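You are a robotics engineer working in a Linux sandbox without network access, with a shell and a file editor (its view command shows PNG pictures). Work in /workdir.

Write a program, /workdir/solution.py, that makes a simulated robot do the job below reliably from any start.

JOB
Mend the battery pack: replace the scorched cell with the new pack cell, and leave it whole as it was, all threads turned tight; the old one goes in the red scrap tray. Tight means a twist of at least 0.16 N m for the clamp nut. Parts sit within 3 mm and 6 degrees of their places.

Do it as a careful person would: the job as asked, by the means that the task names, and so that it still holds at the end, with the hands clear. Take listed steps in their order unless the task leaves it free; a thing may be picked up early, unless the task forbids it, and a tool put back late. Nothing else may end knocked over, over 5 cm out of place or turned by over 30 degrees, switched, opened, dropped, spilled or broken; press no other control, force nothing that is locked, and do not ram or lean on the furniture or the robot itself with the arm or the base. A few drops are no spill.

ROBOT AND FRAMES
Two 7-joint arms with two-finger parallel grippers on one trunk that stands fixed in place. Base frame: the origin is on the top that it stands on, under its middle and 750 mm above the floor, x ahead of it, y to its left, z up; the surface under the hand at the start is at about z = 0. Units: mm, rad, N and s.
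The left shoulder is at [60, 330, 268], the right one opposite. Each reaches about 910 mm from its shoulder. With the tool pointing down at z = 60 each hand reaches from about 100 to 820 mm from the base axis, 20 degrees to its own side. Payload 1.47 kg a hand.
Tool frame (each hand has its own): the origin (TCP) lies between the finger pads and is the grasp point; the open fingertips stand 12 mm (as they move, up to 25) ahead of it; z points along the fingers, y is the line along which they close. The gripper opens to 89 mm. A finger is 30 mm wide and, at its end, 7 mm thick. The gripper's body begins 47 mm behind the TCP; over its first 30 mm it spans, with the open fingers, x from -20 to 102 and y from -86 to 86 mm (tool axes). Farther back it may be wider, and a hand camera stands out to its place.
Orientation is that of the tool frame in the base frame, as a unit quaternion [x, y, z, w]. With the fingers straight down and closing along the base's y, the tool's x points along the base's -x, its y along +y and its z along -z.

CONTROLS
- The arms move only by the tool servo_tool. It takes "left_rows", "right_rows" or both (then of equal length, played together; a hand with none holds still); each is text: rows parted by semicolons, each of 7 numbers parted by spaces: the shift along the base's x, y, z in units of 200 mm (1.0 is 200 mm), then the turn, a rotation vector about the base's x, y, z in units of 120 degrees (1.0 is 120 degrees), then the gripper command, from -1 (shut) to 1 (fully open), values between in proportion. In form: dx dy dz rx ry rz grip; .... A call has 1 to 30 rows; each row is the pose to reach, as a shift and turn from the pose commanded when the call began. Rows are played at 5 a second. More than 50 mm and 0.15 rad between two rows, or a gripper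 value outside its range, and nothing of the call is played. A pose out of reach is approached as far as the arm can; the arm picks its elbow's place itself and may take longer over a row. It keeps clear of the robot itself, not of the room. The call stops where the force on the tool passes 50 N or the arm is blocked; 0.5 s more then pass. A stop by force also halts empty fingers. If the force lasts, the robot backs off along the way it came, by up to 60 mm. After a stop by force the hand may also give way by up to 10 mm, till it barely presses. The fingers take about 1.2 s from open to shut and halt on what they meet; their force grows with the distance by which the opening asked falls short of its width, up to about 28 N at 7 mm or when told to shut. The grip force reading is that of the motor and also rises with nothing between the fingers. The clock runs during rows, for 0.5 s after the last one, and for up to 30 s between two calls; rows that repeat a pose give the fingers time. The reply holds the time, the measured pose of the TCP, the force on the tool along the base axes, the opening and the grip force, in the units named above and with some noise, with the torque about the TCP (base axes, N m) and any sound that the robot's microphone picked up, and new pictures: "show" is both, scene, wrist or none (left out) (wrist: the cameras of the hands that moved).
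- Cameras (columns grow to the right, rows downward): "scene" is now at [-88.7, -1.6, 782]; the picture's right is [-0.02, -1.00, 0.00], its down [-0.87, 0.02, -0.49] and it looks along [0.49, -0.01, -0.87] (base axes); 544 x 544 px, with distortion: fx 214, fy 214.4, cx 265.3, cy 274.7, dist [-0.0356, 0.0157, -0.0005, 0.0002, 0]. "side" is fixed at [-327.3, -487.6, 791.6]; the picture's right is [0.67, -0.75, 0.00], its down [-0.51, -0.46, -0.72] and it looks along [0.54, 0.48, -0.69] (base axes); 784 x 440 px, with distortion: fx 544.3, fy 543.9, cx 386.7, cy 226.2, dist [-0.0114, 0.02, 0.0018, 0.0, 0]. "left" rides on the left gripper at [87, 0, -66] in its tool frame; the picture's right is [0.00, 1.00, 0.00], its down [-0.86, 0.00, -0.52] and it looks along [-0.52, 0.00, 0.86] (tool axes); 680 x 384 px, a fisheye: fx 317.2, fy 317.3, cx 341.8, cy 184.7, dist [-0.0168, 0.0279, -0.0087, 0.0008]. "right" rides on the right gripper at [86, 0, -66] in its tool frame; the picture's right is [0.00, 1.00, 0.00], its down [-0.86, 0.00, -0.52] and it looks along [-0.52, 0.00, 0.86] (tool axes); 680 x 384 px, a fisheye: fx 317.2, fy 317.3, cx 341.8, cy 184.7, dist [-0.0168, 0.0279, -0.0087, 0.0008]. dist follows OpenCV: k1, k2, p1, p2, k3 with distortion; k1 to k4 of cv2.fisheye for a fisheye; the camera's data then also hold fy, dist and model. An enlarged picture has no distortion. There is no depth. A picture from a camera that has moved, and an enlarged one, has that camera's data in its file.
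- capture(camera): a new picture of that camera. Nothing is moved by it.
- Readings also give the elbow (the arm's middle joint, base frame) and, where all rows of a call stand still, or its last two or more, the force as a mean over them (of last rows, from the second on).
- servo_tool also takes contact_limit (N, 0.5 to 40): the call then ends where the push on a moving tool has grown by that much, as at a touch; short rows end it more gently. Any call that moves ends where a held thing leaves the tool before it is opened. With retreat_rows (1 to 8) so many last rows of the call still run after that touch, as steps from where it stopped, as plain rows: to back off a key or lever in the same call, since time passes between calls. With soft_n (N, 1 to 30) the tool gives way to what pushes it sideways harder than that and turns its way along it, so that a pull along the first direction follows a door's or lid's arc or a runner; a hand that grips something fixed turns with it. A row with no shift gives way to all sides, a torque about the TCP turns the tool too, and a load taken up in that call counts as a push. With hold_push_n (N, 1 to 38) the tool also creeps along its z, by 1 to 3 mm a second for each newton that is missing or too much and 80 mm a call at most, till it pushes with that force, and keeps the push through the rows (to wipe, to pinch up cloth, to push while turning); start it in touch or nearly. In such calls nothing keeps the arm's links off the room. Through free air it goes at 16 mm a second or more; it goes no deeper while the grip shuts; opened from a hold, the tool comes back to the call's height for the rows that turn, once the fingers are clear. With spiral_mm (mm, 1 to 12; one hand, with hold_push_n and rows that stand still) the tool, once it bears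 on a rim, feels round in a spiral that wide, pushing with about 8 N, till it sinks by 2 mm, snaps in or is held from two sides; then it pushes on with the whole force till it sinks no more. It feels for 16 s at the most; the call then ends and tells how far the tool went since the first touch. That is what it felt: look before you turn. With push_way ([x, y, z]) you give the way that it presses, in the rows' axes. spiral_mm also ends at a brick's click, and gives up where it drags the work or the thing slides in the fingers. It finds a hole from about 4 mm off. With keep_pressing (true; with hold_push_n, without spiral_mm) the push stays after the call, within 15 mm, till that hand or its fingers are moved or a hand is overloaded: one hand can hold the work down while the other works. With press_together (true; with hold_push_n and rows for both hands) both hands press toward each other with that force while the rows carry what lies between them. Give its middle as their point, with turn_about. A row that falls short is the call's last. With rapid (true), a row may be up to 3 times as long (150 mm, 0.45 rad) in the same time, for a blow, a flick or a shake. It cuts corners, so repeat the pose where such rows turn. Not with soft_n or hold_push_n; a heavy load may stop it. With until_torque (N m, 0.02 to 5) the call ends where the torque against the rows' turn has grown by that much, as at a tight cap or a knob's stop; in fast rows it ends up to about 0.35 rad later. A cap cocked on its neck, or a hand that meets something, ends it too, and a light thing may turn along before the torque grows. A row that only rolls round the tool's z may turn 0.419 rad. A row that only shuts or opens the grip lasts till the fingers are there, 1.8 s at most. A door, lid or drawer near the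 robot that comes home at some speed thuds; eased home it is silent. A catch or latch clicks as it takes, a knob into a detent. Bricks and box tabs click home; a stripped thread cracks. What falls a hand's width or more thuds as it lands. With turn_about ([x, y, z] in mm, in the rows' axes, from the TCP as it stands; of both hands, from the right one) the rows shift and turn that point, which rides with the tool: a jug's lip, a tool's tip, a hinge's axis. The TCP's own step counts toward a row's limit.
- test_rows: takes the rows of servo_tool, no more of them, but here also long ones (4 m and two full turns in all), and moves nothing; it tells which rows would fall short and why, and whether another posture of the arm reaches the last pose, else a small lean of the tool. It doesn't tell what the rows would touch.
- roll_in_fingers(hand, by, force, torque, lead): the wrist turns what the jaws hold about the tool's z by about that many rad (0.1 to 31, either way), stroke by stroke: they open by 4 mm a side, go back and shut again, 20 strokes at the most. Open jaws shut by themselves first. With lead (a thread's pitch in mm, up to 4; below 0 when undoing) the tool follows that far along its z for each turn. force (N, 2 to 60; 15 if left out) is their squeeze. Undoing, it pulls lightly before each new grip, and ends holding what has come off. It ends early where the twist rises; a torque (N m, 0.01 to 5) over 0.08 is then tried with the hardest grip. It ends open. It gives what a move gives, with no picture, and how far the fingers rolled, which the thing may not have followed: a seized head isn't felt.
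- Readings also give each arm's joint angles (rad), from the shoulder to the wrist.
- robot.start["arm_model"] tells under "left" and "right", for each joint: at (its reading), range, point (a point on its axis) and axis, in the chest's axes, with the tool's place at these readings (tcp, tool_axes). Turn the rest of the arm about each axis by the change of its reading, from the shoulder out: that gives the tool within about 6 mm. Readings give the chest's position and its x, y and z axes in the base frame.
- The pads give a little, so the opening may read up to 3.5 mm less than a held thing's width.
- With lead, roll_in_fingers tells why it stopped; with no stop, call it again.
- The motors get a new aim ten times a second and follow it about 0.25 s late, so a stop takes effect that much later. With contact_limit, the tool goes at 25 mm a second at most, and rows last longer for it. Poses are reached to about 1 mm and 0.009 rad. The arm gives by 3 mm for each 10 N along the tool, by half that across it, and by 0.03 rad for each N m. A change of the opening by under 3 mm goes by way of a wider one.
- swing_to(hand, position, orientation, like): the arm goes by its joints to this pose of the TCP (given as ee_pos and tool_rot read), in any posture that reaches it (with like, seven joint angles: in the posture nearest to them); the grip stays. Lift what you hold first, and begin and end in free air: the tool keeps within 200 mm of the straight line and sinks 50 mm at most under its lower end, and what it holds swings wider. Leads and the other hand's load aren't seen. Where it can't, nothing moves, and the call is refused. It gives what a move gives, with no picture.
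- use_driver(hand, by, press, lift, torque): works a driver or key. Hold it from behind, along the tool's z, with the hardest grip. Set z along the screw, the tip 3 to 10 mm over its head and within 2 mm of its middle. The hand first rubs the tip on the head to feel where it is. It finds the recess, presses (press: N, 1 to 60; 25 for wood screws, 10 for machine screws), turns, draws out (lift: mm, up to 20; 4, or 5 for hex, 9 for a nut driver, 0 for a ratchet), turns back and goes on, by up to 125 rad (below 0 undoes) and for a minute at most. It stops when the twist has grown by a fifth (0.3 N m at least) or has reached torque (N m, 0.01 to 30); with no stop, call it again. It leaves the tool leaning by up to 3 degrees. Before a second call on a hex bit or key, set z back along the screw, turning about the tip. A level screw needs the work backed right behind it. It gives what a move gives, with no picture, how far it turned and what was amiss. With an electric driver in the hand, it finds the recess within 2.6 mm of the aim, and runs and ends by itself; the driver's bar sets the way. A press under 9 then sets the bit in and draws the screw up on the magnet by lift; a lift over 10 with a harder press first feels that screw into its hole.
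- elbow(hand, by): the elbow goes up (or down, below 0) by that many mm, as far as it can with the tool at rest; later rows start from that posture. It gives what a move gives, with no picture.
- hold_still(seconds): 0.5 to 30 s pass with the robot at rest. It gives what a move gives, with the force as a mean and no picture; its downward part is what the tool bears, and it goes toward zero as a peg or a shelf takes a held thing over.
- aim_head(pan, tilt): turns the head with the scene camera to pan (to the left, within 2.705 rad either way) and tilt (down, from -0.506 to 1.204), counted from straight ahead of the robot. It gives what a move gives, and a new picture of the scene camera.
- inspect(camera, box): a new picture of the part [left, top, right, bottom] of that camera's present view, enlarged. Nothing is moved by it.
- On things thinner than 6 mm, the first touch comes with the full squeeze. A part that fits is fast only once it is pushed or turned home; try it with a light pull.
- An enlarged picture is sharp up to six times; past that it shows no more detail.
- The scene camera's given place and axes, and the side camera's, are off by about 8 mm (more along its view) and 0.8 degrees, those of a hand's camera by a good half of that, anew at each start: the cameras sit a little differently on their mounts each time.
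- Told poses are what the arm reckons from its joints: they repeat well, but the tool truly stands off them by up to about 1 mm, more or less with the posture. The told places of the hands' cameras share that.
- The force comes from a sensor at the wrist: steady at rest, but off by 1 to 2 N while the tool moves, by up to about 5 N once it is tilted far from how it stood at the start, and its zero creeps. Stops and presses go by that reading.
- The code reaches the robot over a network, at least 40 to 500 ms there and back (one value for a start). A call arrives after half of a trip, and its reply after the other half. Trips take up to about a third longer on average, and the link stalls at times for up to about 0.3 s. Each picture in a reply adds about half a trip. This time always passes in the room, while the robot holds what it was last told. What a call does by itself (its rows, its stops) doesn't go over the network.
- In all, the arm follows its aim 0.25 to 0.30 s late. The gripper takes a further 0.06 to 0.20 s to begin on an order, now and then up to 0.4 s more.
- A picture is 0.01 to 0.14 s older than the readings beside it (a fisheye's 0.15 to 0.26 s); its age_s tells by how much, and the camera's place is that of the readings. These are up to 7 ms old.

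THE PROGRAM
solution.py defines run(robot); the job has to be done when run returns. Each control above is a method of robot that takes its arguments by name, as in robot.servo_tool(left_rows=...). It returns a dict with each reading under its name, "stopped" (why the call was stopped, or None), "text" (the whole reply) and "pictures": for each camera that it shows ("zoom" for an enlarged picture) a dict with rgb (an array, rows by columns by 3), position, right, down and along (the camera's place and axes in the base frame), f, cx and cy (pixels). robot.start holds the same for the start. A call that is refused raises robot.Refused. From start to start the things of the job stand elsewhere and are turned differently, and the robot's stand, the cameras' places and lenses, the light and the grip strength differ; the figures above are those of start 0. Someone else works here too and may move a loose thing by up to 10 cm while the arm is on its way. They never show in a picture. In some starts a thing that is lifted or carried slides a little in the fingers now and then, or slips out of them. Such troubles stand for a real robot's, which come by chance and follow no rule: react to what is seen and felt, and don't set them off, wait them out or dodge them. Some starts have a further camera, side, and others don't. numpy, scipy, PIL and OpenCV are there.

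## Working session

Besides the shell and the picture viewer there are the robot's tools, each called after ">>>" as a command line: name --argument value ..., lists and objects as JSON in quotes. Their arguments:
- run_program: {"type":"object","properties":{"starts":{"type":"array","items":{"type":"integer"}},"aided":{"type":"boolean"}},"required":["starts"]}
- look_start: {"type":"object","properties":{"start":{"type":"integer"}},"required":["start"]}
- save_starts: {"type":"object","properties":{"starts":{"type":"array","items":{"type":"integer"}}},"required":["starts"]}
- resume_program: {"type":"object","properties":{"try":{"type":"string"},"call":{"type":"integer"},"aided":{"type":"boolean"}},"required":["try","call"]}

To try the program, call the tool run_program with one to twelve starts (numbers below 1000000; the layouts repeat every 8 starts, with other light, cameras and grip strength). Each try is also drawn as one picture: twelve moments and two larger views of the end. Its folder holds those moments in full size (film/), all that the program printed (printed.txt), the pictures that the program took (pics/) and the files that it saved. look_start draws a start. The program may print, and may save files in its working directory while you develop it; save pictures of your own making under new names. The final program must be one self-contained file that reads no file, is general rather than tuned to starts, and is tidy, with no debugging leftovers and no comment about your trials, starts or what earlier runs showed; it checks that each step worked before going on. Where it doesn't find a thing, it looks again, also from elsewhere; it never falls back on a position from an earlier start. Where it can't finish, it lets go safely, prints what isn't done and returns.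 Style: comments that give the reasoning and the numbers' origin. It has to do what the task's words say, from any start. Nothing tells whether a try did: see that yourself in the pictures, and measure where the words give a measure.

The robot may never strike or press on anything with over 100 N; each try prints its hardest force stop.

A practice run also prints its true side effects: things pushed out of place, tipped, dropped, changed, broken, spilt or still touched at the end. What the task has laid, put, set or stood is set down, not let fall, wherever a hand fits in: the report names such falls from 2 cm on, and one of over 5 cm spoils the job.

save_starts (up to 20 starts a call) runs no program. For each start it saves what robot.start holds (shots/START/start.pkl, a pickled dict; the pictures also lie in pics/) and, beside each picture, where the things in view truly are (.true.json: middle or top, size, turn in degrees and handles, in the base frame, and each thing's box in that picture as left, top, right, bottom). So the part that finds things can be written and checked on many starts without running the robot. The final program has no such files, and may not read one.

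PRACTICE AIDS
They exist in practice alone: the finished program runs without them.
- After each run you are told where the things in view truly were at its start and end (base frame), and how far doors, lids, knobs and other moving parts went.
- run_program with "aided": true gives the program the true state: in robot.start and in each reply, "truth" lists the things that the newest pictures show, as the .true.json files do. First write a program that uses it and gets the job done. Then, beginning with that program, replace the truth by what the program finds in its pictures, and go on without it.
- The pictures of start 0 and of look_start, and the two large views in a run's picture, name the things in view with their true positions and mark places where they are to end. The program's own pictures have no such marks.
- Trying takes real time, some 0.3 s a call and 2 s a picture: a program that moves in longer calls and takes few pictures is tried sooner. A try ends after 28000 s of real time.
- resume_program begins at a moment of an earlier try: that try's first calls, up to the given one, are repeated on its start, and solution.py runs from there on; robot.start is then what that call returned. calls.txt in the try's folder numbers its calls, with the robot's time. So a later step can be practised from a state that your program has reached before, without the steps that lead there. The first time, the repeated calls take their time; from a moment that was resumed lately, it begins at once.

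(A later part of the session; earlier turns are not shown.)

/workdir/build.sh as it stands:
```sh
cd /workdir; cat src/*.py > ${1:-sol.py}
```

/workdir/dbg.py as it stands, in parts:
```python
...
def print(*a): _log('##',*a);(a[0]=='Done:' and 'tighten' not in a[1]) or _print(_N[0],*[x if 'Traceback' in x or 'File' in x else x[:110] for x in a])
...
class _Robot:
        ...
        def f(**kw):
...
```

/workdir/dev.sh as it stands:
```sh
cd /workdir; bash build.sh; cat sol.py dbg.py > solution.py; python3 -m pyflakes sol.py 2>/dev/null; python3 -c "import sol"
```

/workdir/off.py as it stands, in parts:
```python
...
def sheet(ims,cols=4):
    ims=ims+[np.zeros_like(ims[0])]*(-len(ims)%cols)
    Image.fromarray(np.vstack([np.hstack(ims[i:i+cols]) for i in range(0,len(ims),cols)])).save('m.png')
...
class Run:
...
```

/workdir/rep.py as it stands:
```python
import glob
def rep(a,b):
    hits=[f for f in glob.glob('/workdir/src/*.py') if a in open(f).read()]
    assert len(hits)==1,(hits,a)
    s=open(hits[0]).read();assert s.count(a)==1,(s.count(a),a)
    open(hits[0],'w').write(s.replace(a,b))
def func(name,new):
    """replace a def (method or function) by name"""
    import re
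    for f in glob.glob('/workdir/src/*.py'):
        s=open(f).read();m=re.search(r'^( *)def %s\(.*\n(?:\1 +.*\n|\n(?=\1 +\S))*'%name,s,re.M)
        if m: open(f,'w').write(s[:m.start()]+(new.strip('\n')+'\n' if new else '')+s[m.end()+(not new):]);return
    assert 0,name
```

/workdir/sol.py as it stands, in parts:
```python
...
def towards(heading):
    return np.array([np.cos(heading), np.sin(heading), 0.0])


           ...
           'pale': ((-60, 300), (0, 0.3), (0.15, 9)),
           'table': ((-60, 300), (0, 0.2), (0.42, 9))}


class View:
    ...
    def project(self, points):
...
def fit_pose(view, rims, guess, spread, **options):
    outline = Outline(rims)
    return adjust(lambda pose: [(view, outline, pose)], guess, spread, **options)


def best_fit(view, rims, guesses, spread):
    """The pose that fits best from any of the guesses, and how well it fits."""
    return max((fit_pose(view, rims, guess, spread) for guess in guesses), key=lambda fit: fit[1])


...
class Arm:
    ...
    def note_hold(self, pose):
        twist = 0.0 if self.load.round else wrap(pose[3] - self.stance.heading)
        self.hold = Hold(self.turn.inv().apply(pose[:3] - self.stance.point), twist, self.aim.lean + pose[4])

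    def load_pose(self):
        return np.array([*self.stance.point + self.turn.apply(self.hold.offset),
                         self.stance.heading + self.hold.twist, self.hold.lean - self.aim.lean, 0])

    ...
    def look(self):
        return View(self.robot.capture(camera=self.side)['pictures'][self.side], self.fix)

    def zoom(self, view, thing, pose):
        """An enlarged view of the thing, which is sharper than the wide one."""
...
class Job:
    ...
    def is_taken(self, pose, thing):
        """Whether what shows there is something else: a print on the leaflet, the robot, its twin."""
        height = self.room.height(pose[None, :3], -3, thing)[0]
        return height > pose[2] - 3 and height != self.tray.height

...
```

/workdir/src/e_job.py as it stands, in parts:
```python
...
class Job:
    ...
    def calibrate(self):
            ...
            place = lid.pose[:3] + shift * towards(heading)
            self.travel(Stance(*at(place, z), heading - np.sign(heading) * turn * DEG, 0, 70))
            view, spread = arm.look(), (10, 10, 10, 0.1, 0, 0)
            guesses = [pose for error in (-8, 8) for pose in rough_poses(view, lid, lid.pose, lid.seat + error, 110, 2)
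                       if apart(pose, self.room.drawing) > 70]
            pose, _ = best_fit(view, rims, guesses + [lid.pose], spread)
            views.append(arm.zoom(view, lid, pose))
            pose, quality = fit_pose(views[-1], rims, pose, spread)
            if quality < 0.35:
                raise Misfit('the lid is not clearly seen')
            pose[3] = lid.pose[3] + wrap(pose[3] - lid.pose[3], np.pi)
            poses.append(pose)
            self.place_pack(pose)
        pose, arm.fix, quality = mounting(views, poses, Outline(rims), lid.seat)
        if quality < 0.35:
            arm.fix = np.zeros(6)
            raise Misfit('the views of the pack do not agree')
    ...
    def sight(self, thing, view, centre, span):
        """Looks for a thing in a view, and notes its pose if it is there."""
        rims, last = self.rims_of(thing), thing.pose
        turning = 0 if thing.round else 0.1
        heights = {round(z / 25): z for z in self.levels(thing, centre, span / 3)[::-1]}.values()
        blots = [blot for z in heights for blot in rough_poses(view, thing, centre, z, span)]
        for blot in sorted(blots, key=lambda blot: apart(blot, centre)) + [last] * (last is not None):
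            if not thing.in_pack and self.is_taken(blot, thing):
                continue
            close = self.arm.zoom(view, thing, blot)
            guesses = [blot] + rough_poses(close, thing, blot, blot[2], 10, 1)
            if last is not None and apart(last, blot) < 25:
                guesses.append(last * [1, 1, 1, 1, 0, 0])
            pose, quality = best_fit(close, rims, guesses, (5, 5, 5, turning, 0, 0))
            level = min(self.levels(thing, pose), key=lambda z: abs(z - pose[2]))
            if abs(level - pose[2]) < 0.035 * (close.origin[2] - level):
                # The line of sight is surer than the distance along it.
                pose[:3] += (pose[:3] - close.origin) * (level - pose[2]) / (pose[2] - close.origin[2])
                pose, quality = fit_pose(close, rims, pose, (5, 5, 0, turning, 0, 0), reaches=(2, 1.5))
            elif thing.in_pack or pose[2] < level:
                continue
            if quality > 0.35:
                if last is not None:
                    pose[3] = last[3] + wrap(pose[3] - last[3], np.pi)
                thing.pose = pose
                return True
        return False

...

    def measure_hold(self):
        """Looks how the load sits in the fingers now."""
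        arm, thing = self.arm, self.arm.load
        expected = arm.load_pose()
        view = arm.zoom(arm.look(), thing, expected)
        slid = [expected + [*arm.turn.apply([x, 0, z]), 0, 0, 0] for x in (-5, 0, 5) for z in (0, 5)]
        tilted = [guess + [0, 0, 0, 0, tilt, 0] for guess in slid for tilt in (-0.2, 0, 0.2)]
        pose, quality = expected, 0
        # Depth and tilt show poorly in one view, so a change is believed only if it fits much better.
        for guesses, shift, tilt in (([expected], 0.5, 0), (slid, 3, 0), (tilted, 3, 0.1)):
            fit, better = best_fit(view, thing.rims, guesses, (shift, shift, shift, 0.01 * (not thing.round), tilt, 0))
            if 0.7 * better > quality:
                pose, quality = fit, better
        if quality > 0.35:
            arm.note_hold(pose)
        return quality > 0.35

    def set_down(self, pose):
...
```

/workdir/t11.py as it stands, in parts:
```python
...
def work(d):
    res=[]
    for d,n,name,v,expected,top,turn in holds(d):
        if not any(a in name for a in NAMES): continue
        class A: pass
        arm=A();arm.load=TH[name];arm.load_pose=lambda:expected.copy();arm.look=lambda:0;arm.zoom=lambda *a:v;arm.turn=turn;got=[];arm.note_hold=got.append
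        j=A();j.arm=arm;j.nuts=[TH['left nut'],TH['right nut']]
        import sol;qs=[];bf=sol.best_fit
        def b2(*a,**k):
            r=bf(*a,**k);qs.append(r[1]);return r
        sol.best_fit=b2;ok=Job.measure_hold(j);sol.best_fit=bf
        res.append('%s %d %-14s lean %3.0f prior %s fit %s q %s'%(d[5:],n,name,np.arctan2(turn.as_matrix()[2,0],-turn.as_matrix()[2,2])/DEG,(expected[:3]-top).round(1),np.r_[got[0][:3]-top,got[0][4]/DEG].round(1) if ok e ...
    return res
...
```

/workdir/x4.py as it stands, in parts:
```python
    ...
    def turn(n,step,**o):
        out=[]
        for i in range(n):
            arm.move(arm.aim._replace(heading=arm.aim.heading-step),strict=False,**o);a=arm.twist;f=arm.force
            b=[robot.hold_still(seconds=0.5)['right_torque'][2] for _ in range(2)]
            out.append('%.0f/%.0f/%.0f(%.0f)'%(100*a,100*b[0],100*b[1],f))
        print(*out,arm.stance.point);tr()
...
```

View /workdir/m.png

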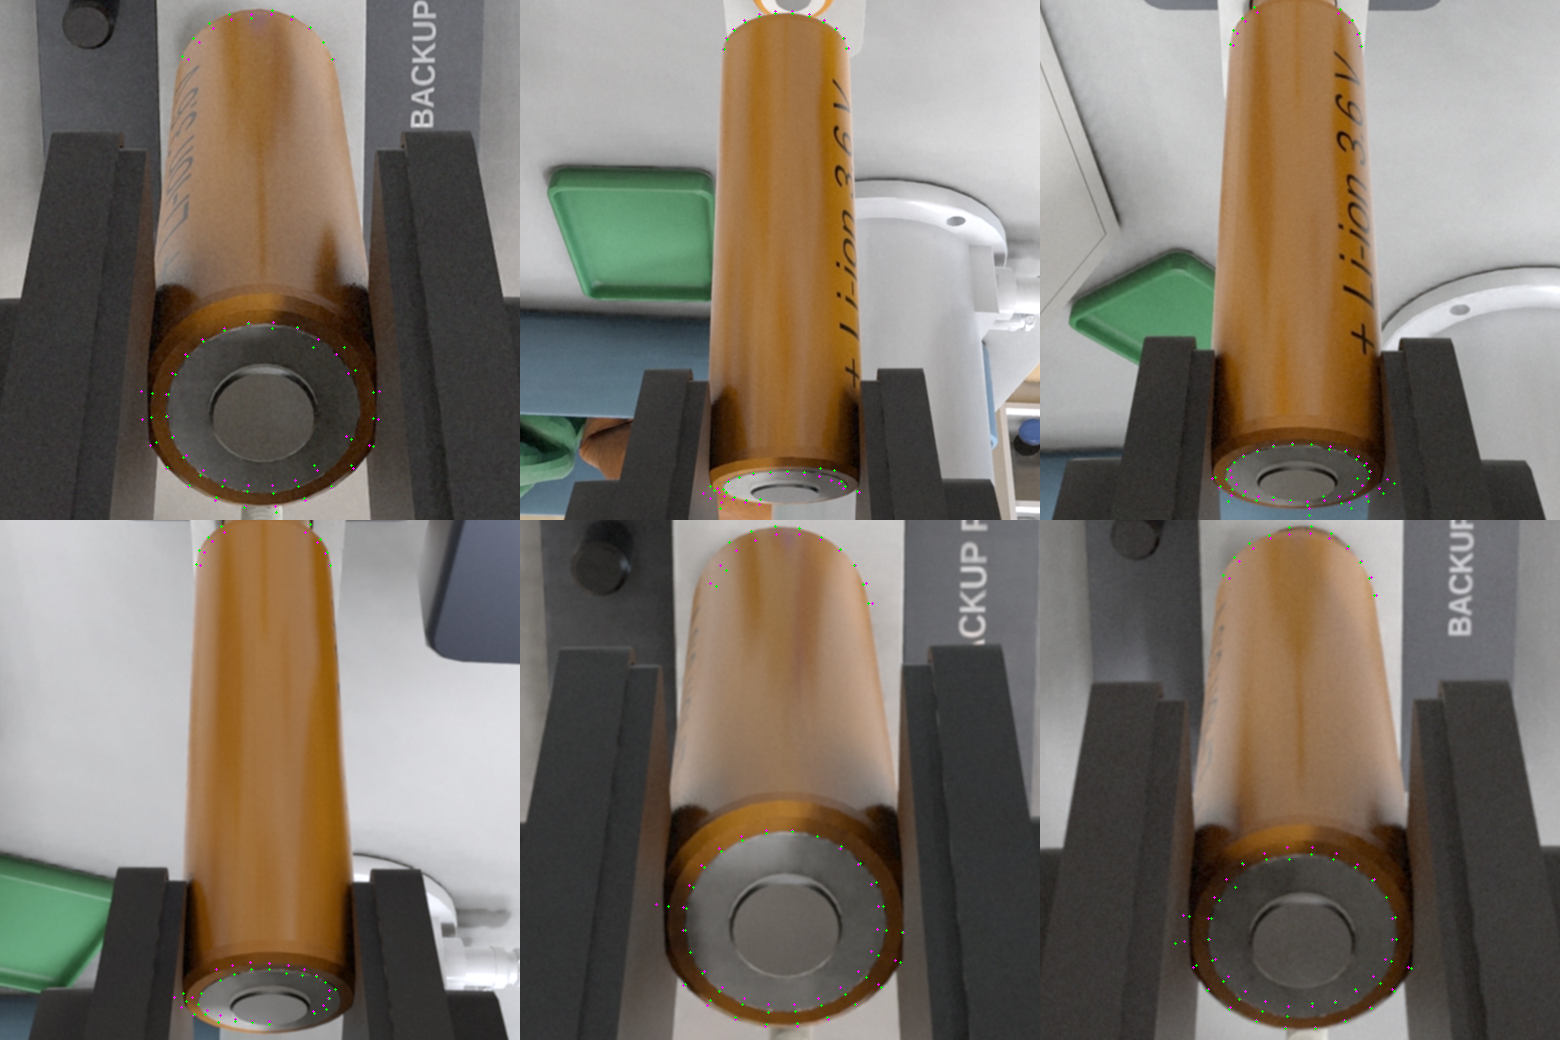

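```bash
cd /workdir && cat > e.py <<'E'
from rep import *
func('measure_hold','''    def measure_hold(self):
        """Looks how the load sits in the fingers now; tells whether it showed clearly."""
        arm, thing = self.arm, self.arm.load
        expected = arm.load_pose()
        view = arm.zoom(arm.look(), thing, expected)
        slid = [expected + [*arm.turn.apply([x, 0, z]), 0, 0, 0] for x in (-4, 0, 4) for z in (0, 4, 8)]
        tilted = [guess + [0, 0, 0, 0, tilt, 0] for guess in slid[::2] for tilt in (-0.15, 0, 0.15)]
        quality = SEEN
        # Depth and tilt show poorly in one view, so a change is believed only if it fits much better.
        for guesses, shift, tilt in (([expected], 0.7, 0), (slid, 3, 0), (tilted, 3, 0.1)):
            spread = (shift, shift, shift, 0 if thing.round else 0.01, tilt, 0)
            pose, better = best_fit(view, thing.rims, guesses, spread, reaches=(3, 2, 1.5, 1.5))
            if 0.75 * better > quality:
                arm.note_hold(pose)
                quality = better
        return quality > SEEN
''')
func('best_fit','''def best_fit(view, rims, guesses, spread, **options):
    """The pose that fits best from any of the guesses, and how well it fits."""
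    return max((fit_pose(view, rims, guess, spread, **options) for guess in guesses), key=lambda fit: fit[1])
''')
rep("""           'table': ((-60, 300), (0, 0.2), (0.42, 9))}
""","""           'table': ((-60, 300), (0, 0.2), (0.42, 9))}
SEEN = 0.35                             # share of an outline that must lie on edges; chance gives up to 0.25
""")
E
python3 e.py; sed -i 's/quality < 0.35/quality < SEEN/; s/quality > 0.35/quality > SEEN/' src/e_job.py; bash build.sh; time python3 t11.py new,nut,board 023 026 | cut -c5-
```

```text
start30 73 left nut       lean  -0 prior [-0.3  0.3  1. ] fit [-0.5  0.2  1.3  0. ] q [0.79 0.83 0.83]
start31 73 left nut       lean   0 prior [-0.1 -0.2 -0.5] fit [-0.5  0.8  0.6  0. ] q [0.83 0.83 0.83]
start32 70 left nut       lean  -0 prior [ 0.2 -0.8 -0.8] fit [-0.8 -0.7  0.2  0. ] q [0.71 0.96 1.  ]
start33 71 left nut       lean   0 prior [ 0.2  0.4 -0.5] fit [ 0.3 -0.9  1.   0. ] q [0.75 0.92 0.92]
start33 411 left nut       lean -10 prior [ 0.3 -1.9 -0.1] fit [ 0.2 -1.9  0.1  0. ] q [0.96 1.   1.  ]
start34 72 left nut       lean   0 prior [-0.2 -0.5 -0.3] fit [-0.2 -0.6  0.1  0. ] q [0.75 0.83 0.83]
start34 372 left nut       lean  -0 prior [ 0.1 -1.4 -0.4] fit [ 0.8 -1.  -0.1  0. ] q [0.96 1.   1.  ]
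start35 72 left nut       lean   0 prior [0.4 0.7 0.2] fit [-0.3  1.   0.6  0. ] q [0.92 0.92 0.92]
start35 393 left nut       lean   0 prior [ 0.6  0.5 -0.1] fit [ 0.9 -0.1  0.8  0. ] q [0.88 0.92 0.92]
start36 70 left nut       lean  -0 prior [-0.6  1.3 -1.1] fit [-0.2  0.1  0.3  0. ] q [0.54 0.88 0.88]
start36 402 left nut       lean -10 prior [ 0.9 -1.2  0.4] fit [ 0.9 -1.2  0.7  0. ] q [0.79 1.   1.  ]
start37 72 left nut       lean   0 prior [-0.2 -0.5 -0.3] fit [ 0.  -0.7  0.1  0. ] q [0.83 0.92 0.92]
start38 79 left nut       lean  -0 prior [-0.3 -1.1 -0.6] fit [-0.3 -1.2 -0.2  0. ] q [0.92 0.92 0.92]
start39 80 left nut       lean  -0 prior [ 0.6  0.2 -0.4] fit [0.1 0.7 0.2 0. ] q [0.96 0.96 1.  ]
start40 78 left nut       lean   0 prior [-0.5  0.  -0.9] fit [ 0.  -0.5 -0.2  0. ] q [0.96 0.96 1.  ]
start41 80 left nut       lean  -0 prior [-0.5  0.2  0.4] fit [-0.4  0.2  0.6  0. ] q [0.92 0.96 1.  ]
start42 79 left nut       lean   0 prior [-0.6  0.2 -0.6] fit [-0.6 -0.2  0.1  0. ] q [0.79 1.   0.96]
start43 78 left nut       lean  -0 prior [-0.1  0.7 -0.4] fit [-0.2  0.   0.3  0. ] q [0.83 0.88 0.96]
start44 80 left nut       lean   0 prior [0.4 0.4 0.8] fit [0.  0.4 0.9 0. ] q [0.92 0.92 0.96]
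start45 80 left nut       lean   0 prior [ 0.7  0.9 -1. ] fit [ 0.7  0.3 -0.1  0. ] q [0.92 1.   1.  ]
start46 79 left nut       lean  -0 prior [-1.  -0.6 -1.6] fit [-1.6 -0.5 -0.9  0. ] q [0.5  0.79 0.79]
start47 79 left nut       lean   0 prior [-0.1 -0.3 -0.6] fit [-0.5 -0.5 -0.2  0. ] q [0.88 0.92 0.92]
start30 218 new cell       lean  15 prior [ 0.   1.5 -0.2] fit [-0.4  1.9  0.1  0. ] q [0.67 0.71 0.79]
start33 232 new cell       lean -30 prior [ 0.  -1.8  2.2] fit [-0.4 -1.5  1.8  0. ] q [0.5  0.62 0.62]
start34 215 new cell       lean -20 prior [0.5 0.8 0.3] fit [0.9 0.9 1.1 0. ] q [0.54 0.62 0.65]
start35 223 new cell       lean -20 prior [-1.   1.6 -0.3] fit [-2.3  4.3 -0.4  0. ] q [0.31 0.48 0.44]
start36 231 new cell       lean  15 prior [ 0.4  1.5 -0.5] fit [-0.5  1.9 -0.3  0. ] q [0.73 0.85 0.75]
start37 212 new cell       lean  15 prior [-1.2  0.8 -0.5] fit [-1.3  1.2 -0.1  0. ] q [0.65 0.71 0.77]
start30 142 protection board lean  -0 prior [0.2 0.5 0. ] fit [-0.2  1.   0.4  0. ] q [0.82 0.86 0.83]
start30 285 protection board lean  -0 prior [-0.4 -1.4  0.2] fit [-0.7 -1.4  0.6  0. ] q [0.95 0.95 0.95]
start31 141 protection board lean  -0 prior [ 1.2 -1.4 -0.3] fit [ 0.5 -1.3  0.8  0. ] q [0.8  0.84 0.86]
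start33 143 protection board lean  -0 prior [0.1 1.4 0.2] fit [-0.1  1.6  0.3  0. ] q [0.62 0.75 0.77]
start33 296 protection board lean   0 prior [ 0.4 -2.  -0.6] fit [ 0.3 -2.   0.4  0. ] q [0.9  0.89 0.89]
start34 140 protection board lean  -0 prior [-0.2  0.5  0.3] fit [-0.2  1.4  0.3  0. ] q [0.73 0.81 0.88]
start34 281 protection board lean  -0 prior [ 0.1 -1.8 -0.2] fit [-0.  -1.7 -0.1  0. ] q [0.84 0.84 0.86]
start35 144 protection board lean   0 prior [0.1 2.5 0.5] fit [0.3 1.9 0.8 0. ] q [0.9  0.89 0.91]
start35 300 protection board lean   0 prior [ 0.  -0.9 -0.1] fit [ 0.1 -1.3  1.4  0. ] q [0.85 0.89 0.84]
start36 138 protection board lean   0 prior [ 0.1  0.5 -0.4] fit [-0.2  0.5 -0.   0. ] q [0.7  0.77 0.74]
start36 312 protection board lean  -0 prior [ 0.6 -0.5  1.6] fit [ 0.6 -0.4  1.2  0. ] q [0.85 0.85 0.85]
start37 141 protection board lean   0 prior [ 1.5 -0.2 -0.6] fit [ 1.4  0.1 -0.4  0. ] q [0.74 0.75 0.77]
start37 279 protection board lean  -0 prior [-0.7  0.6  0.7] fit [-1.   0.2  1.3  0. ] q [0.93 0.91 0.93]
start38 159 protection board lean   0 prior [ 0.2  0.1 -0.6] fit [ 0.4 -0.6 -0.5  0. ] q [0.91 0.91 0.91]
start39 159 protection board lean   0 prior [ 0.5 -0.1  0.1] fit [0.8 0.  0.  0. ] q [0.88 0.89 0.86]
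start40 159 protection board lean  -0 prior [-0.6 -0.2  0.7] fit [-0.  -0.6  0.8  0. ] q [0.89 0.89 0.92]
start41 160 protection board lean  -0 prior [ 1.2  0.2 -0.3] fit [ 0.4  0.1 -0.1  0. ] q [0.95 0.95 0.97]
start42 157 protection board lean   0 prior [ 0.1  1.  -0.2] fit [ 0.5  0.6 -0.5  0. ] q [0.83 0.97 0.95]
start43 159 protection board lean  -0 prior [0.  0.  0.1] fit [ 0.3 -0.2  0.5  0. ] q [0.85 0.89 0.88]
start44 159 protection board lean  -0 prior [1.  0.5 0.1] fit [0.1 0.8 0.5 0. ] q [0.83 0.85 0.9 ]
start45 161 protection board lean   0 prior [0.5 0.4 0.3] fit [0.3 0.2 1.2 0. ] q [0.94 0.94 0.93]
start46 158 protection board lean   0 prior [ 0.1  1.4 -0.5] fit [ 0.3  1.4 -0.4  0. ] q [0.92 0.94 0.92]
start47 160 protection board lean   0 prior [-0.4  0.5  0.5] fit [-0.5  0.1  1.1  0. ] q [0.89 0.93 0.95]
start30 110 right nut      lean   0 prior [0.6 0.8 0. ] fit [0.4 0.3 0.6 0. ] q [0.83 0.83 0.83]
start30 327 right nut      lean  -0 prior [ 0.4 -0.8 -0.6] fit [ 0.4 -0.8 -0.3  0. ] q [0.75 0.88 0.83]
start31 110 right nut      lean  -0 prior [ 0.2  0.1 -0.3] fit [ 0.5 -0.5  2.2  0. ] q [0.46 0.88 0.88]
start32 108 right nut      lean   0 prior [-2.6 -0.6  0.1] fit [-2.6 -0.7  0.2  0. ] q [0.88 0.96 1.  ]
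start33 109 right nut      lean   0 prior [-0.7 -0.2 -0.6] fit [-0.2 -0.8  0.2  0. ] q [0.79 0.83 0.83]
start33 359 right nut      lean  -0 prior [ 0.1 -0.8 -0.6] fit [ 0.6 -0.9 -0.   0. ] q [0.75 0.79 0.79]
start34 109 right nut      lean  -0 prior [ 1.3 -0.4 -0.6] fit [ 0.  -0.2  0.6  0. ] q [0.62 0.75 0.79]
start34 323 right nut      lean   0 prior [-0.2 -0.7 -0.7] fit [ 0.1 -0.9 -0.2  0. ] q [0.62 0.75 0.75]
start35 110 right nut      lean   0 prior [-0.3 -2.   0.1] fit [ 0.2 -1.9  0.1  0. ] q [0.75 0.92 0.92]
start35 339 right nut      lean  -0 prior [ 0.1 -1.4  0.6] fit [ 0.6 -1.2  0.9  0. ] q [0.62 0.75 0.79]
start36 106 right nut      lean   0 prior [ 0.5  0.  -0.3] fit [ 0.5 -0.6  0.5  0. ] q [0.88 0.96 0.96]
start36 352 right nut      lean   0 prior [ 0.5 -1.  -0.2] fit [ 0.7 -1.1  0.3  0. ] q [0.96 0.96 0.96]
start37 109 right nut      lean  -0 prior [ 0.2  1.4 -0.8] fit [0.5 0.4 0.3 0. ] q [0.83 0.83 0.88]
start38 117 right nut      lean   0 prior [ 0.6 -1.   0.9] fit [ 0.7 -0.4  0.5  0. ] q [0.71 0.92 0.92]
start39 116 right nut      lean   0 prior [-0.5 -0.5 -0.2] fit [-0.2  0.1 -0.2  0. ] q [0.83 0.88 0.96]
start40 117 right nut      lean   0 prior [ 0.4  0.2 -0.6] fit [-0.1  0.2 -0.4  0. ] q [0.92 0.92 0.92]
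start41 118 right nut      lean  -0 prior [-0.8 -0.9 -0.5] fit [-0.4 -1.  -0.1  0. ] q [0.96 0.92 0.96]
start42 117 right nut      lean  -0 prior [ 0.4 -2.6  0.6] fit [ 0.5 -2.  -0.   0. ] q [0.5  0.92 0.92]
start43 115 right nut      lean   0 prior [ 0.2 -0.8  0. ] fit [ 0.1 -0.5  0.2  0. ] q [0.88 0.96 0.96]
start44 118 right nut      lean   0 prior [-1.  -0.5 -0.9] fit [-0.4 -0.7 -0.5  0. ] q [0.92 0.92 0.92]
start45 118 right nut      lean   0 prior [0.2 0.3 0.7] fit [ 0.7 -0.3  0.3  0. ] q [0.92 0.96 1.  ]
start46 117 right nut      lean  -0 prior [-0.3  0.1 -0.3] fit [-0.6  0.1 -0.   0. ] q [0.83 0.88 0.92]
start47 117 right nut      lean  -0 prior [-0.6 -0.6 -0.8] fit [-0.2 -0.8 -0.4  0. ] q [0.75 0.88 0.92]
real	0m8.121s
user	0m14.372s
sys	0m0.440s
```

```bash
cd /workdir && cat > e.py <<'E'
from rep import *
func('is_taken','''    def is_taken(self, pose, thing):
        """Whether what shows there is something else: a print on the leaflet, the robot, its twin."""
        spine = np.outer([-0.5, 0, 0.5], towards(pose[3])) * (thing.shape.length - thing.shape.width)
        height = self.room.height(pose[:3] + spine, -3, thing).min()
        return height > pose[2] - 3 and height != self.tray.height
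''')
E
python3 e.py; bash dev.sh; grep -n "def measure_hold" -A18 sol.py | head -30
```

```text
1095:    def measure_hold(self):
1096-        """Looks how the load sits in the fingers now; tells whether it showed clearly."""
1097-        arm, thing = self.arm, self.arm.load
1098-        expected = arm.load_pose()
1099-        view = arm.zoom(arm.look(), thing, expected)
1100-        slid = [expected + [*arm.turn.apply([x, 0, z]), 0, 0, 0] for x in (-4, 0, 4) for z in (0, 4, 8)]
1101-        tilted = [guess + [0, 0, 0, 0, tilt, 0] for guess in slid[::2] for tilt in (-0.15, 0, 0.15)]
1102-        quality = SEEN
1103-        # Depth and tilt show poorly in one view, so a change is believed only if it fits much better.
1104-        for guesses, shift, tilt in (([expected], 0.7, 0), (slid, 3, 0), (tilted, 3, 0.1)):
1105-            spread = (shift, shift, shift, 0 if thing.round else 0.01, tilt, 0)
1106-            pose, better = best_fit(view, thing.rims, guesses, spread, reaches=(3, 2, 1.5, 1.5))
1107-            if 0.75 * better > quality:
1108-                arm.note_hold(pose)
1109-                quality = better
1110-        return quality > SEEN
1111-
1112-    def set_down(self, pose):
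1113-        arm, thing = self.arm, self.arm.load
```

>>> run_program --starts '[38,39,41,43]' --aided true

```text
start 38: the program ran to its end; ended at 627 s after 347 calls; force stops 0; side effects: none; picture: runs/027_start38/film.png
truly, at the start (base frame, mm): battery pack base middle [131.0, 42.0, 59.0], turned -96.0 degrees; pack cell middle [135.0, 80.0, 42.0], turned -96.0 degrees; pack cell middle [132.0, 55.0, 42.0], turned -96.0 degrees; pack cell middle [224.0, 338.0, 37.0], turned -88.0 degrees; pack cell middle [127.0, 3.0, 42.0], turned -96.0 degrees; cell spacer middle [131.0, 42.0, 60.0], turned -96.0 degrees; copper bus bar middle [131.0, 42.0, 78.0], turned -96.0 degrees; pressure pad middle [131.0, 42.0, 85.0], turned -96.0 degrees; protection board middle [131.0, 42.0, 94.0], turned -96.0 degrees; pack lid middle [131.0, 42.0, 102.0], turned -96.0 degrees; clamp nut middle [137.0, 105.0, 114.0], turned -96.0 degrees; clamp nut middle [124.0, -22.0, 114.0], turned -96.0 degrees; scorched cell middle [129.0, 29.0, 42.0], turned -96.0 degrees; red scrap tray top [200.0, -299.0, 4.0], turned -116.0 degrees; leaflet middle [318.0, 15.0, 133.0], turned -90.0 degrees; dust blower middle [328.0, 335.0, 56.0], turned -85.0 degrees
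truly, at the end (base frame, mm): battery pack base middle [130.0, 40.0, 59.0], turned -96.0 degrees; pack cell middle [135.0, 79.0, 43.0], turned -96.0 degrees; pack cell middle [132.0, 53.0, 43.0], turned -96.0 degrees; pack cell middle [224.0, 338.0, 37.0], turned -88.0 degrees; pack cell middle [126.0, 2.0, 43.0], turned -96.0 degrees; cell spacer middle [130.0, 40.0, 60.0], turned -96.0 degrees; copper bus bar middle [487.0, -654.0, 3.0], turned -180.0 degrees; pressure pad middle [510.0, -533.0, 4.0], turned 90.0 degrees; protection board middle [438.0, -534.0, 6.0], turned 90.0 degrees; pack lid middle [378.0, -329.0, 5.0], turned -90.0 degrees; clamp nut middle [282.0, -437.0, 8.0], turned 110.0 degrees; clamp nut middle [305.0, -354.0, 8.0], turned 113.0 degrees; scorched cell middle [199.0, -300.0, 37.0], turned -167.0 degrees; red scrap tray top [200.0, -299.0, 4.0], turned -116.0 degrees; dust blower middle [328.0, 335.0, 56.0], turned -85.0 degrees; leaflet middle [547.0, 445.0, 133.0], turned -90.0 degrees
275 Trying again: the scorched cell is not in the red tray
293 Trying again: the fingers did not close on the scorched cell
307 Trying again: the fingers did not close on the scorched cell
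320 Trying again: the fingers did not close on the scorched cell
344 Trying again: the scorched cell has been moved
344 Giving up: it did not work in 5 attempts
344 Not done: putting the scorched cell in the red tray; fitting the new cell; fitting the bus bar; fitting the pressure pad

start 39: the program ran to its end; ended at 579 s after 355 calls; force stops 0; side effects: none; picture: runs/027_start39/film.png
truly, at the start (base frame, mm): battery pack base middle [125.0, 14.0, 59.0], turned -82.0 degrees; pack cell middle [120.0, 53.0, 42.0], turned -82.0 degrees; pack cell middle [123.0, 27.0, 42.0], turned -82.0 degrees; pack cell middle [170.0, 324.0, 37.0], turned -109.0 degrees; pack cell middle [130.0, -25.0, 42.0], turned -82.0 degrees; cell spacer middle [125.0, 14.0, 60.0], turned -82.0 degrees; copper bus bar middle [125.0, 14.0, 78.0], turned -82.0 degrees; pressure pad middle [125.0, 14.0, 85.0], turned -82.0 degrees; protection board middle [125.0, 14.0, 94.0], turned -82.0 degrees; pack lid middle [125.0, 14.0, 102.0], turned -82.0 degrees; clamp nut middle [117.0, 77.0, 114.0], turned -82.0 degrees; clamp nut middle [133.0, -50.0, 114.0], turned -82.0 degrees; scorched cell middle [127.0, 1.0, 42.0], turned -82.0 degrees; red scrap tray top [223.0, -371.0, 4.0], turned -105.0 degrees; cloth tray middle [543.0, -255.0, 11.0], turned -90.0 degrees; leaflet middle [318.0, 15.0, 133.0], turned -90.0 degrees
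truly, at the end (base frame, mm): battery pack base middle [125.0, 14.0, 59.0], turned -83.0 degrees; pack cell middle [120.0, 52.0, 43.0], turned -82.0 degrees; pack cell middle [123.0, 26.0, 43.0], turned -82.0 degrees; pack cell middle [170.0, 324.0, 37.0], turned -109.0 degrees; pack cell middle [130.0, -25.0, 43.0], turned -82.0 degrees; cell spacer middle [125.0, 14.0, 60.0], turned -83.0 degrees; copper bus bar middle [488.0, -654.0, 3.0], turned -180.0 degrees; pressure pad middle [510.0, -533.0, 4.0], turned 90.0 degrees; protection board middle [439.0, -535.0, 6.0], turned 90.0 degrees; pack lid middle [378.0, -330.0, 5.0], turned -90.0 degrees; clamp nut middle [307.0, -354.0, 8.0], turned 32.0 degrees; clamp nut middle [295.0, -414.0, 8.0], turned 35.0 degrees; scorched cell middle [222.0, -372.0, 37.0], turned 166.0 degrees; red scrap tray top [223.0, -371.0, 4.0], turned -105.0 degrees; dust blower middle [328.0, 335.0, 56.0], turned -85.0 degrees; leaflet middle [547.0, 445.0, 133.0], turned -90.0 degrees
352 Giving up: the scorched cell is nowhere to be seen
352 Not done: putting the scorched cell in the red tray; fitting the new cell; fitting the bus bar; fitting the pressure pad

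start 41: the program ran to its end; ended at 1225 s after 599 calls; force stops 0; side effects: none; picture: runs/027_start41/film.png
truly, at the start (base frame, mm): battery pack base middle [131.0, 45.0, 59.0], turned -83.0 degrees; pack cell middle [126.0, 83.0, 42.0], turned -83.0 degrees; pack cell middle [129.0, 58.0, 42.0], turned -83.0 degrees; pack cell middle [170.0, 326.0, 37.0], turned -86.0 degrees; pack cell middle [136.0, 6.0, 42.0], turned -83.0 degrees; cell spacer middle [131.0, 45.0, 60.0], turned -83.0 degrees; copper bus bar middle [131.0, 45.0, 78.0], turned -83.0 degrees; pressure pad middle [131.0, 45.0, 85.0], turned -83.0 degrees; protection board middle [131.0, 45.0, 94.0], turned -83.0 degrees; pack lid middle [131.0, 45.0, 102.0], turned -83.0 degrees; clamp nut middle [123.0, 108.0, 114.0], turned -83.0 degrees; clamp nut middle [139.0, -19.0, 114.0], turned -83.0 degrees; scorched cell middle [132.0, 32.0, 42.0], turned -83.0 degrees; red scrap tray top [189.0, -347.0, 4.0], turned -124.0 degrees; leaflet middle [318.0, 15.0, 133.0], turned -90.0 degrees; dust blower middle [328.0, 335.0, 56.0], turned -85.0 degrees
truly, at the end (base frame, mm): battery pack base middle [141.0, 38.0, 59.0], turned -88.0 degrees; pack cell middle [140.0, 78.0, 42.0], turned -88.0 degrees; pack cell middle [141.0, 52.0, 42.0], turned -87.0 degrees; pack cell middle [142.0, 26.0, 42.0], turned -168.0 degrees; pack cell middle [142.0, 0.0, 42.0], turned -88.0 degrees; cell spacer middle [141.0, 39.0, 60.0], turned -88.0 degrees; copper bus bar middle [141.0, 38.0, 78.0], turned -88.0 degrees; pressure pad middle [141.0, 38.0, 85.0], turned -88.0 degrees; protection board middle [141.0, 38.0, 94.0], turned -88.0 degrees; pack lid middle [141.0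, 39.0, 102.0], turned -88.0 degrees; clamp nut middle [139.0, 102.0, 114.0], turned 39.0 degrees; clamp nut middle [143.0, -26.0, 114.0], turned 138.0 degrees; scorched cell middle [190.0, -347.0, 37.0], turned 173.0 degrees; red scrap tray top [189.0, -347.0, 4.0], turned -124.0 degrees; dust blower middle [328.0, 335.0, 56.0], turned -85.0 degrees; leaflet middle [547.0, 445.0, 133.0], turned -90.0 degrees
596 Done: tightening the nuts

start 43: the program ran to its end; ended at 649 s after 345 calls; force stops 0; side effects: none; picture: runs/027_start43/film.png
truly, at the start (base frame, mm): battery pack base middle [108.0, -10.0, 59.0], turned -89.0 degrees; pack cell middle [107.0, 29.0, 42.0], turned -89.0 degrees; pack cell middle [108.0, 3.0, 42.0], turned -89.0 degrees; pack cell middle [201.0, 337.0, 37.0], turned -112.0 degrees; pack cell middle [109.0, -49.0, 42.0], turned -89.0 degrees; cell spacer middle [108.0, -10.0, 60.0], turned -89.0 degrees; copper bus bar middle [108.0, -10.0, 78.0], turned -89.0 degrees; pressure pad middle [108.0, -10.0, 85.0], turned -89.0 degrees; protection board middle [108.0, -10.0, 94.0], turned -89.0 degrees; pack lid middle [108.0, -10.0, 102.0], turned -89.0 degrees; clamp nut middle [106.0, 54.0, 114.0], turned -89.0 degrees; clamp nut middle [110.0, -74.0, 114.0], turned -89.0 degrees; scorched cell middle [108.0, -23.0, 42.0], turned -89.0 degrees; red scrap tray top [204.0, -347.0, 4.0], turned -64.0 degrees; leaflet middle [301.0, -9.0, 133.0], turned -89.0 degrees; cloth tray middle [543.0, -255.0, 11.0], turned -90.0 degrees
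truly, at the end (base frame, mm): battery pack base middle [108.0, -11.0, 59.0], turned -88.0 degrees; pack cell middle [107.0, 28.0, 43.0], turned -88.0 degrees; pack cell middle [107.0, 2.0, 43.0], turned -88.0 degrees; pack cell middle [201.0, 337.0, 37.0], turned -112.0 degrees; pack cell middle [109.0, -50.0, 43.0], turned -88.0 degrees; cell spacer middle [108.0, -11.0, 60.0], turned -88.0 degrees; copper bus bar middle [487.0, -654.0, 3.0], turned -180.0 degrees; pressure pad middle [510.0, -534.0, 4.0], turned 90.0 degrees; protection board middle [437.0, -535.0, 6.0], turned 90.0 degrees; pack lid middle [378.0, -329.0, 5.0], turned 90.0 degrees; clamp nut middle [306.0, -354.0, 8.0], turned 28.0 degrees; clamp nut middle [282.0, -438.0, 8.0], turned 122.0 degrees; scorched cell middle [205.0, -348.0, 37.0], turned 173.0 degrees; red scrap tray top [204.0, -347.0, 4.0], turned -64.0 degrees; dust blower middle [328.0, 335.0, 56.0], turned -85.0 degrees; leaflet middle [547.0, 445.0, 133.0], turned -90.0 degrees
282 Trying again: the scorched cell is not in the red tray
296 Trying again: the fingers did not close on the scorched cell
313 Trying again: the fingers did not close on the scorched cell
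329 Trying again: the fingers did not close on the scorched cell
342 Trying again: the fingers did not close on the scorched cell
342 Giving up: it did not work in 5 attempts
342 Not done: putting the scorched cell in the red tray; fitting the new cell; fitting the bus bar; fitting the pressure pad
```

```bash
cd /workdir && for s in 38 39 41 43; do grep "SIGHT scorched" runs/027_start$s/log.txt | head -5 | cut -c1-150; echo; done; cat > t10.py <<'E'
from off import *
ims=[]
for s in (38,39,41,43):
    r=Run(f'runs/027_start{s}')
    ns=[int(l.split()[0]) for l in r.log if 'SIGHT scorched' in l]
    w=max(k for k in r.calls if k<=ns[0] and 'zoom' not in r.file[k])
    ims.append(np.array(Image.open(r.file[w]).convert('RGB')))
sheet(ims,2)
E
python3 t10.py
```

```text
235 t505 SIGHT scorched cell [ 300.5 -341.1 65. 0. 0. ] 0.12 0.12 0.12 0.38 0.38 0.38 ERR [101.5 -41.1 -4. ] 0.0 tilt 0
240 t508 SIGHT scorched cell [ 207.4 -412. 65. 0. 0. ] 0.17 0.38 0.33 0.33 0.38 ERR [ 8.4 -112. -4. ] 0.0 tilt 0
243 t512 SIGHT scorched cell [ 284.4 -429.6 65. 0. 0. ] 0.46 0.46 0.42 ERR [ 85.4 -129.6 -4. ] 0.0 tilt 0
247 t517 SIGHT scorched cell [ 304.6 -351.4 65. 0. 0. ] 0.25 0.25 0.42 ERR [105.6 -51.4 -4. ] 0.0 tilt 0
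252 t521 SIGHT scorched cell [ 199.2 -299.9 69. 0. 0. ] 0.17 0.42 0.33 0.25 0.42 ERR [0.2 0.1 0. ] 0.0 tilt 0

240 t484 SIGHT scorched cell [ 296.8 -411.5 65. 0. 0. ] 0.50 0.54 0.54 ERR [ 74.8 -39.5 -4. ] 0.0 tilt 0
243 t486 SIGHT scorched cell [ 244.8 -438. 65. 0. 0. ] 0.46 0.46 0.46 ERR [ 22.8 -66. -4. ] 0.0 tilt 0
249 t488 SIGHT scorched cell False 0.25 0.33 0.29 0.29 0.33 False
253 t491 SIGHT scorched cell [ 306.6 -357.7 65. 0. 0. ] 0.42 0.21 0.25 0.58 0.54 0.50 ERR [84.6 14.3 -4. ] 0.0 tilt 0
259 t494 SIGHT scorched cell False 0.12 0.33 0.29 0.25 0.25 False

239 t519 SIGHT scorched cell [ 189.3 -347.9 69. -7.8 -0.3] 0.17 0.21 0.08 0.08 0.08 0.42 0.38 0.38 ERR [-0.7 -0.9 0. ] 0.0 tilt 0

241 t530 SIGHT scorched cell False 0.33 0.42 0.38 0.42 0.33 False
247 t534 SIGHT scorched cell False 0.33 0.46 0.08 0.17 0.08 False
252 t538 SIGHT scorched cell False 0.29 0.33 0.21 0.29 0.33 False
257 t542 SIGHT scorched cell False 0.25 0.33 0.17 0.33 0.29 False
263 t547 SIGHT scorched cell [ 202.4 -347.3 65. -7.2 0. ] 0.08 0.83 0.79 0.83 0.79 ERR [-2.6 0.7 -4. ] 0.0 tilt 0
```

View /workdir/m.png

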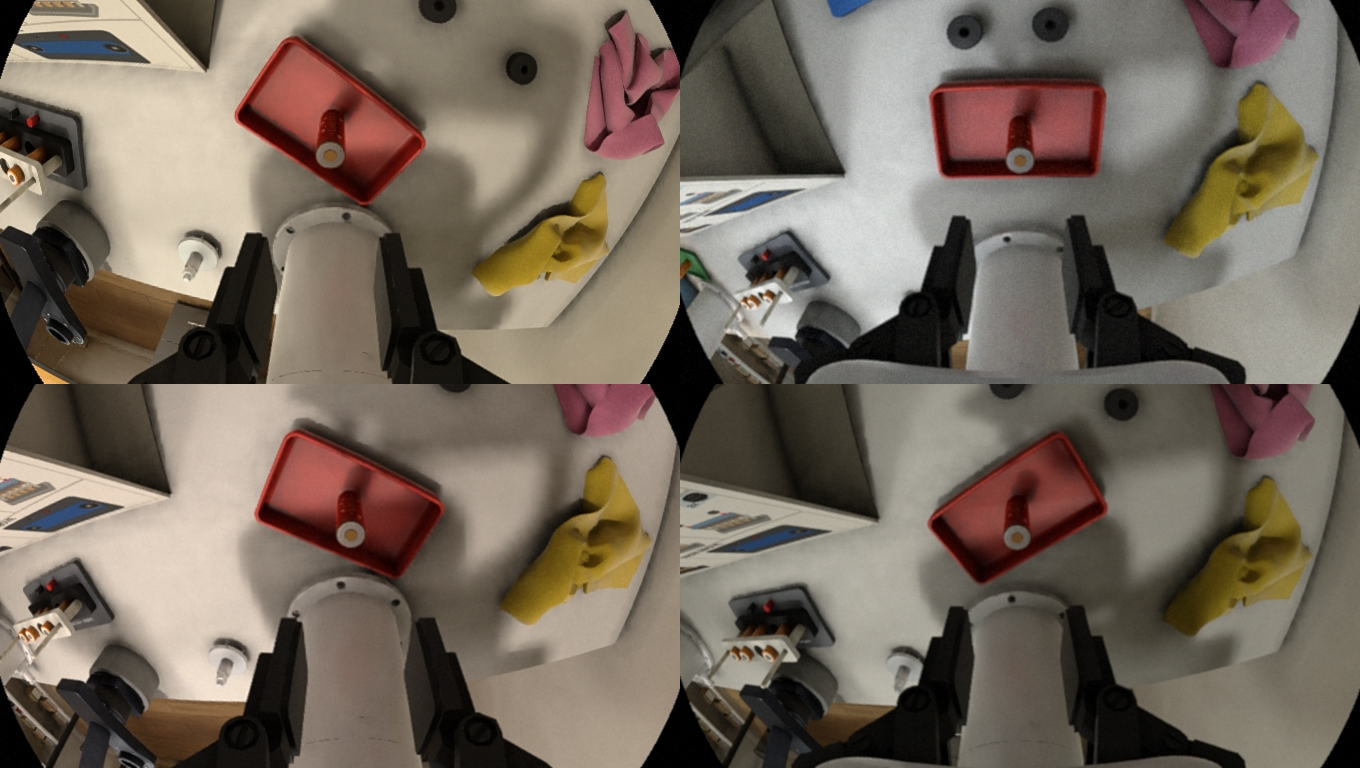

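```bash
cd /workdir && cat > qs.py <<'E'
import glob,sys,numpy as np,collections
Q=collections.defaultdict(list)
for d in sorted(sum([glob.glob(f'runs/{a}*') for a in sys.argv[1:]],[])):
    for l in open(d+'/log.txt'):
        if ' SIGHT ' in l and '[' in l:
            name=l.split('SIGHT ')[1].split(' [')[0];q=float(l.split(' ERR')[0].split()[-1]);Q[name].append((q,d[5:],l.split()[0]))
for k,v in Q.items():
    v.sort();print(k,len(v),'median',v[len(v)//2][0],'lowest',' '.join('%.2f(%s:%s)'%(q,d.replace('start',''),n) for q,d,n in v[:4]))
E
python3 qs.py 026 027; cat > t10.py <<'E'
from off import *
ims=[]
T={38:(199,-300),39:(222,-372),41:(190,-347),43:(205,-348)}
for s in T:
    r=Run(f'runs/027_start{s}');n0=[int(l.split()[0]) for l in r.log if 'SIGHT scorched' in l][0];got=0
    for n in r.calls:
        if n>n0-8 and 'zoom' in r.file[n] and got<3:
            v=r.view(n);p=v.project(np.array([*T[s],69.]));sc=v.lens['f']/np.linalg.norm(v.origin-[*T[s],69])
            if (p>15*sc).all() and (p<v.rgb.shape[0]-15*sc).all():
                k=260/(45*sc);M=np.array([[k,0,130-k*p[0]],[0,k,130-k*p[1]]]);ims.append(cv2.warpAffine(np.array(Image.open(r.file[n]).convert('RGB')),M,(260,260),flags=cv2.INTER_CUBIC));got+=1;print(s,n)
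sheet(ims,6)
E
python3 t10.py | tr '\n' ';'
```

```text
new cell 16 median 0.77 lowest 0.50(027_41:255) 0.69(026_38:26) 0.69(026_46:26) 0.69(027_41:246)
red tray 55 median 0.67 lowest 0.37(026_40:255) 0.40(026_43:250) 0.41(026_44:252) 0.44(026_45:252)
lid 67 median 0.84 lowest 0.65(027_43:88) 0.66(026_46:52) 0.66(027_41:506) 0.68(026_44:90)
left nut 16 median 0.92 lowest 0.75(026_42:86) 0.83(026_38:86) 0.83(026_39:87) 0.83(027_38:86)
right nut 16 median 0.88 lowest 0.71(026_46:124) 0.75(027_38:122) 0.79(026_38:124) 0.79(026_42:124)
protection board 31 median 0.94 lowest 0.73(027_39:166) 0.76(026_44:166) 0.86(026_38:148) 0.86(026_41:148)
pressure pad 31 median 0.93 lowest 0.80(027_41:337) 0.84(026_40:169) 0.84(026_41:170) 0.86(026_42:167)
bus bar 31 median 0.94 lowest 0.73(027_38:187) 0.74(026_38:190) 0.76(026_45:192) 0.78(026_42:188)
spacer 43 median 0.7 lowest 0.59(026_45:213) 0.61(026_45:216) 0.61(027_41:211) 0.62(027_41:214)
scorched cell 47 median 0.46 lowest 0.38(027_38:235) 0.38(027_38:240) 0.38(027_38:256) 0.38(027_38:260)
38 231;38 252;39 237;39 252;39 253;41 234;41 239;43 235;43 241;43 244;
```

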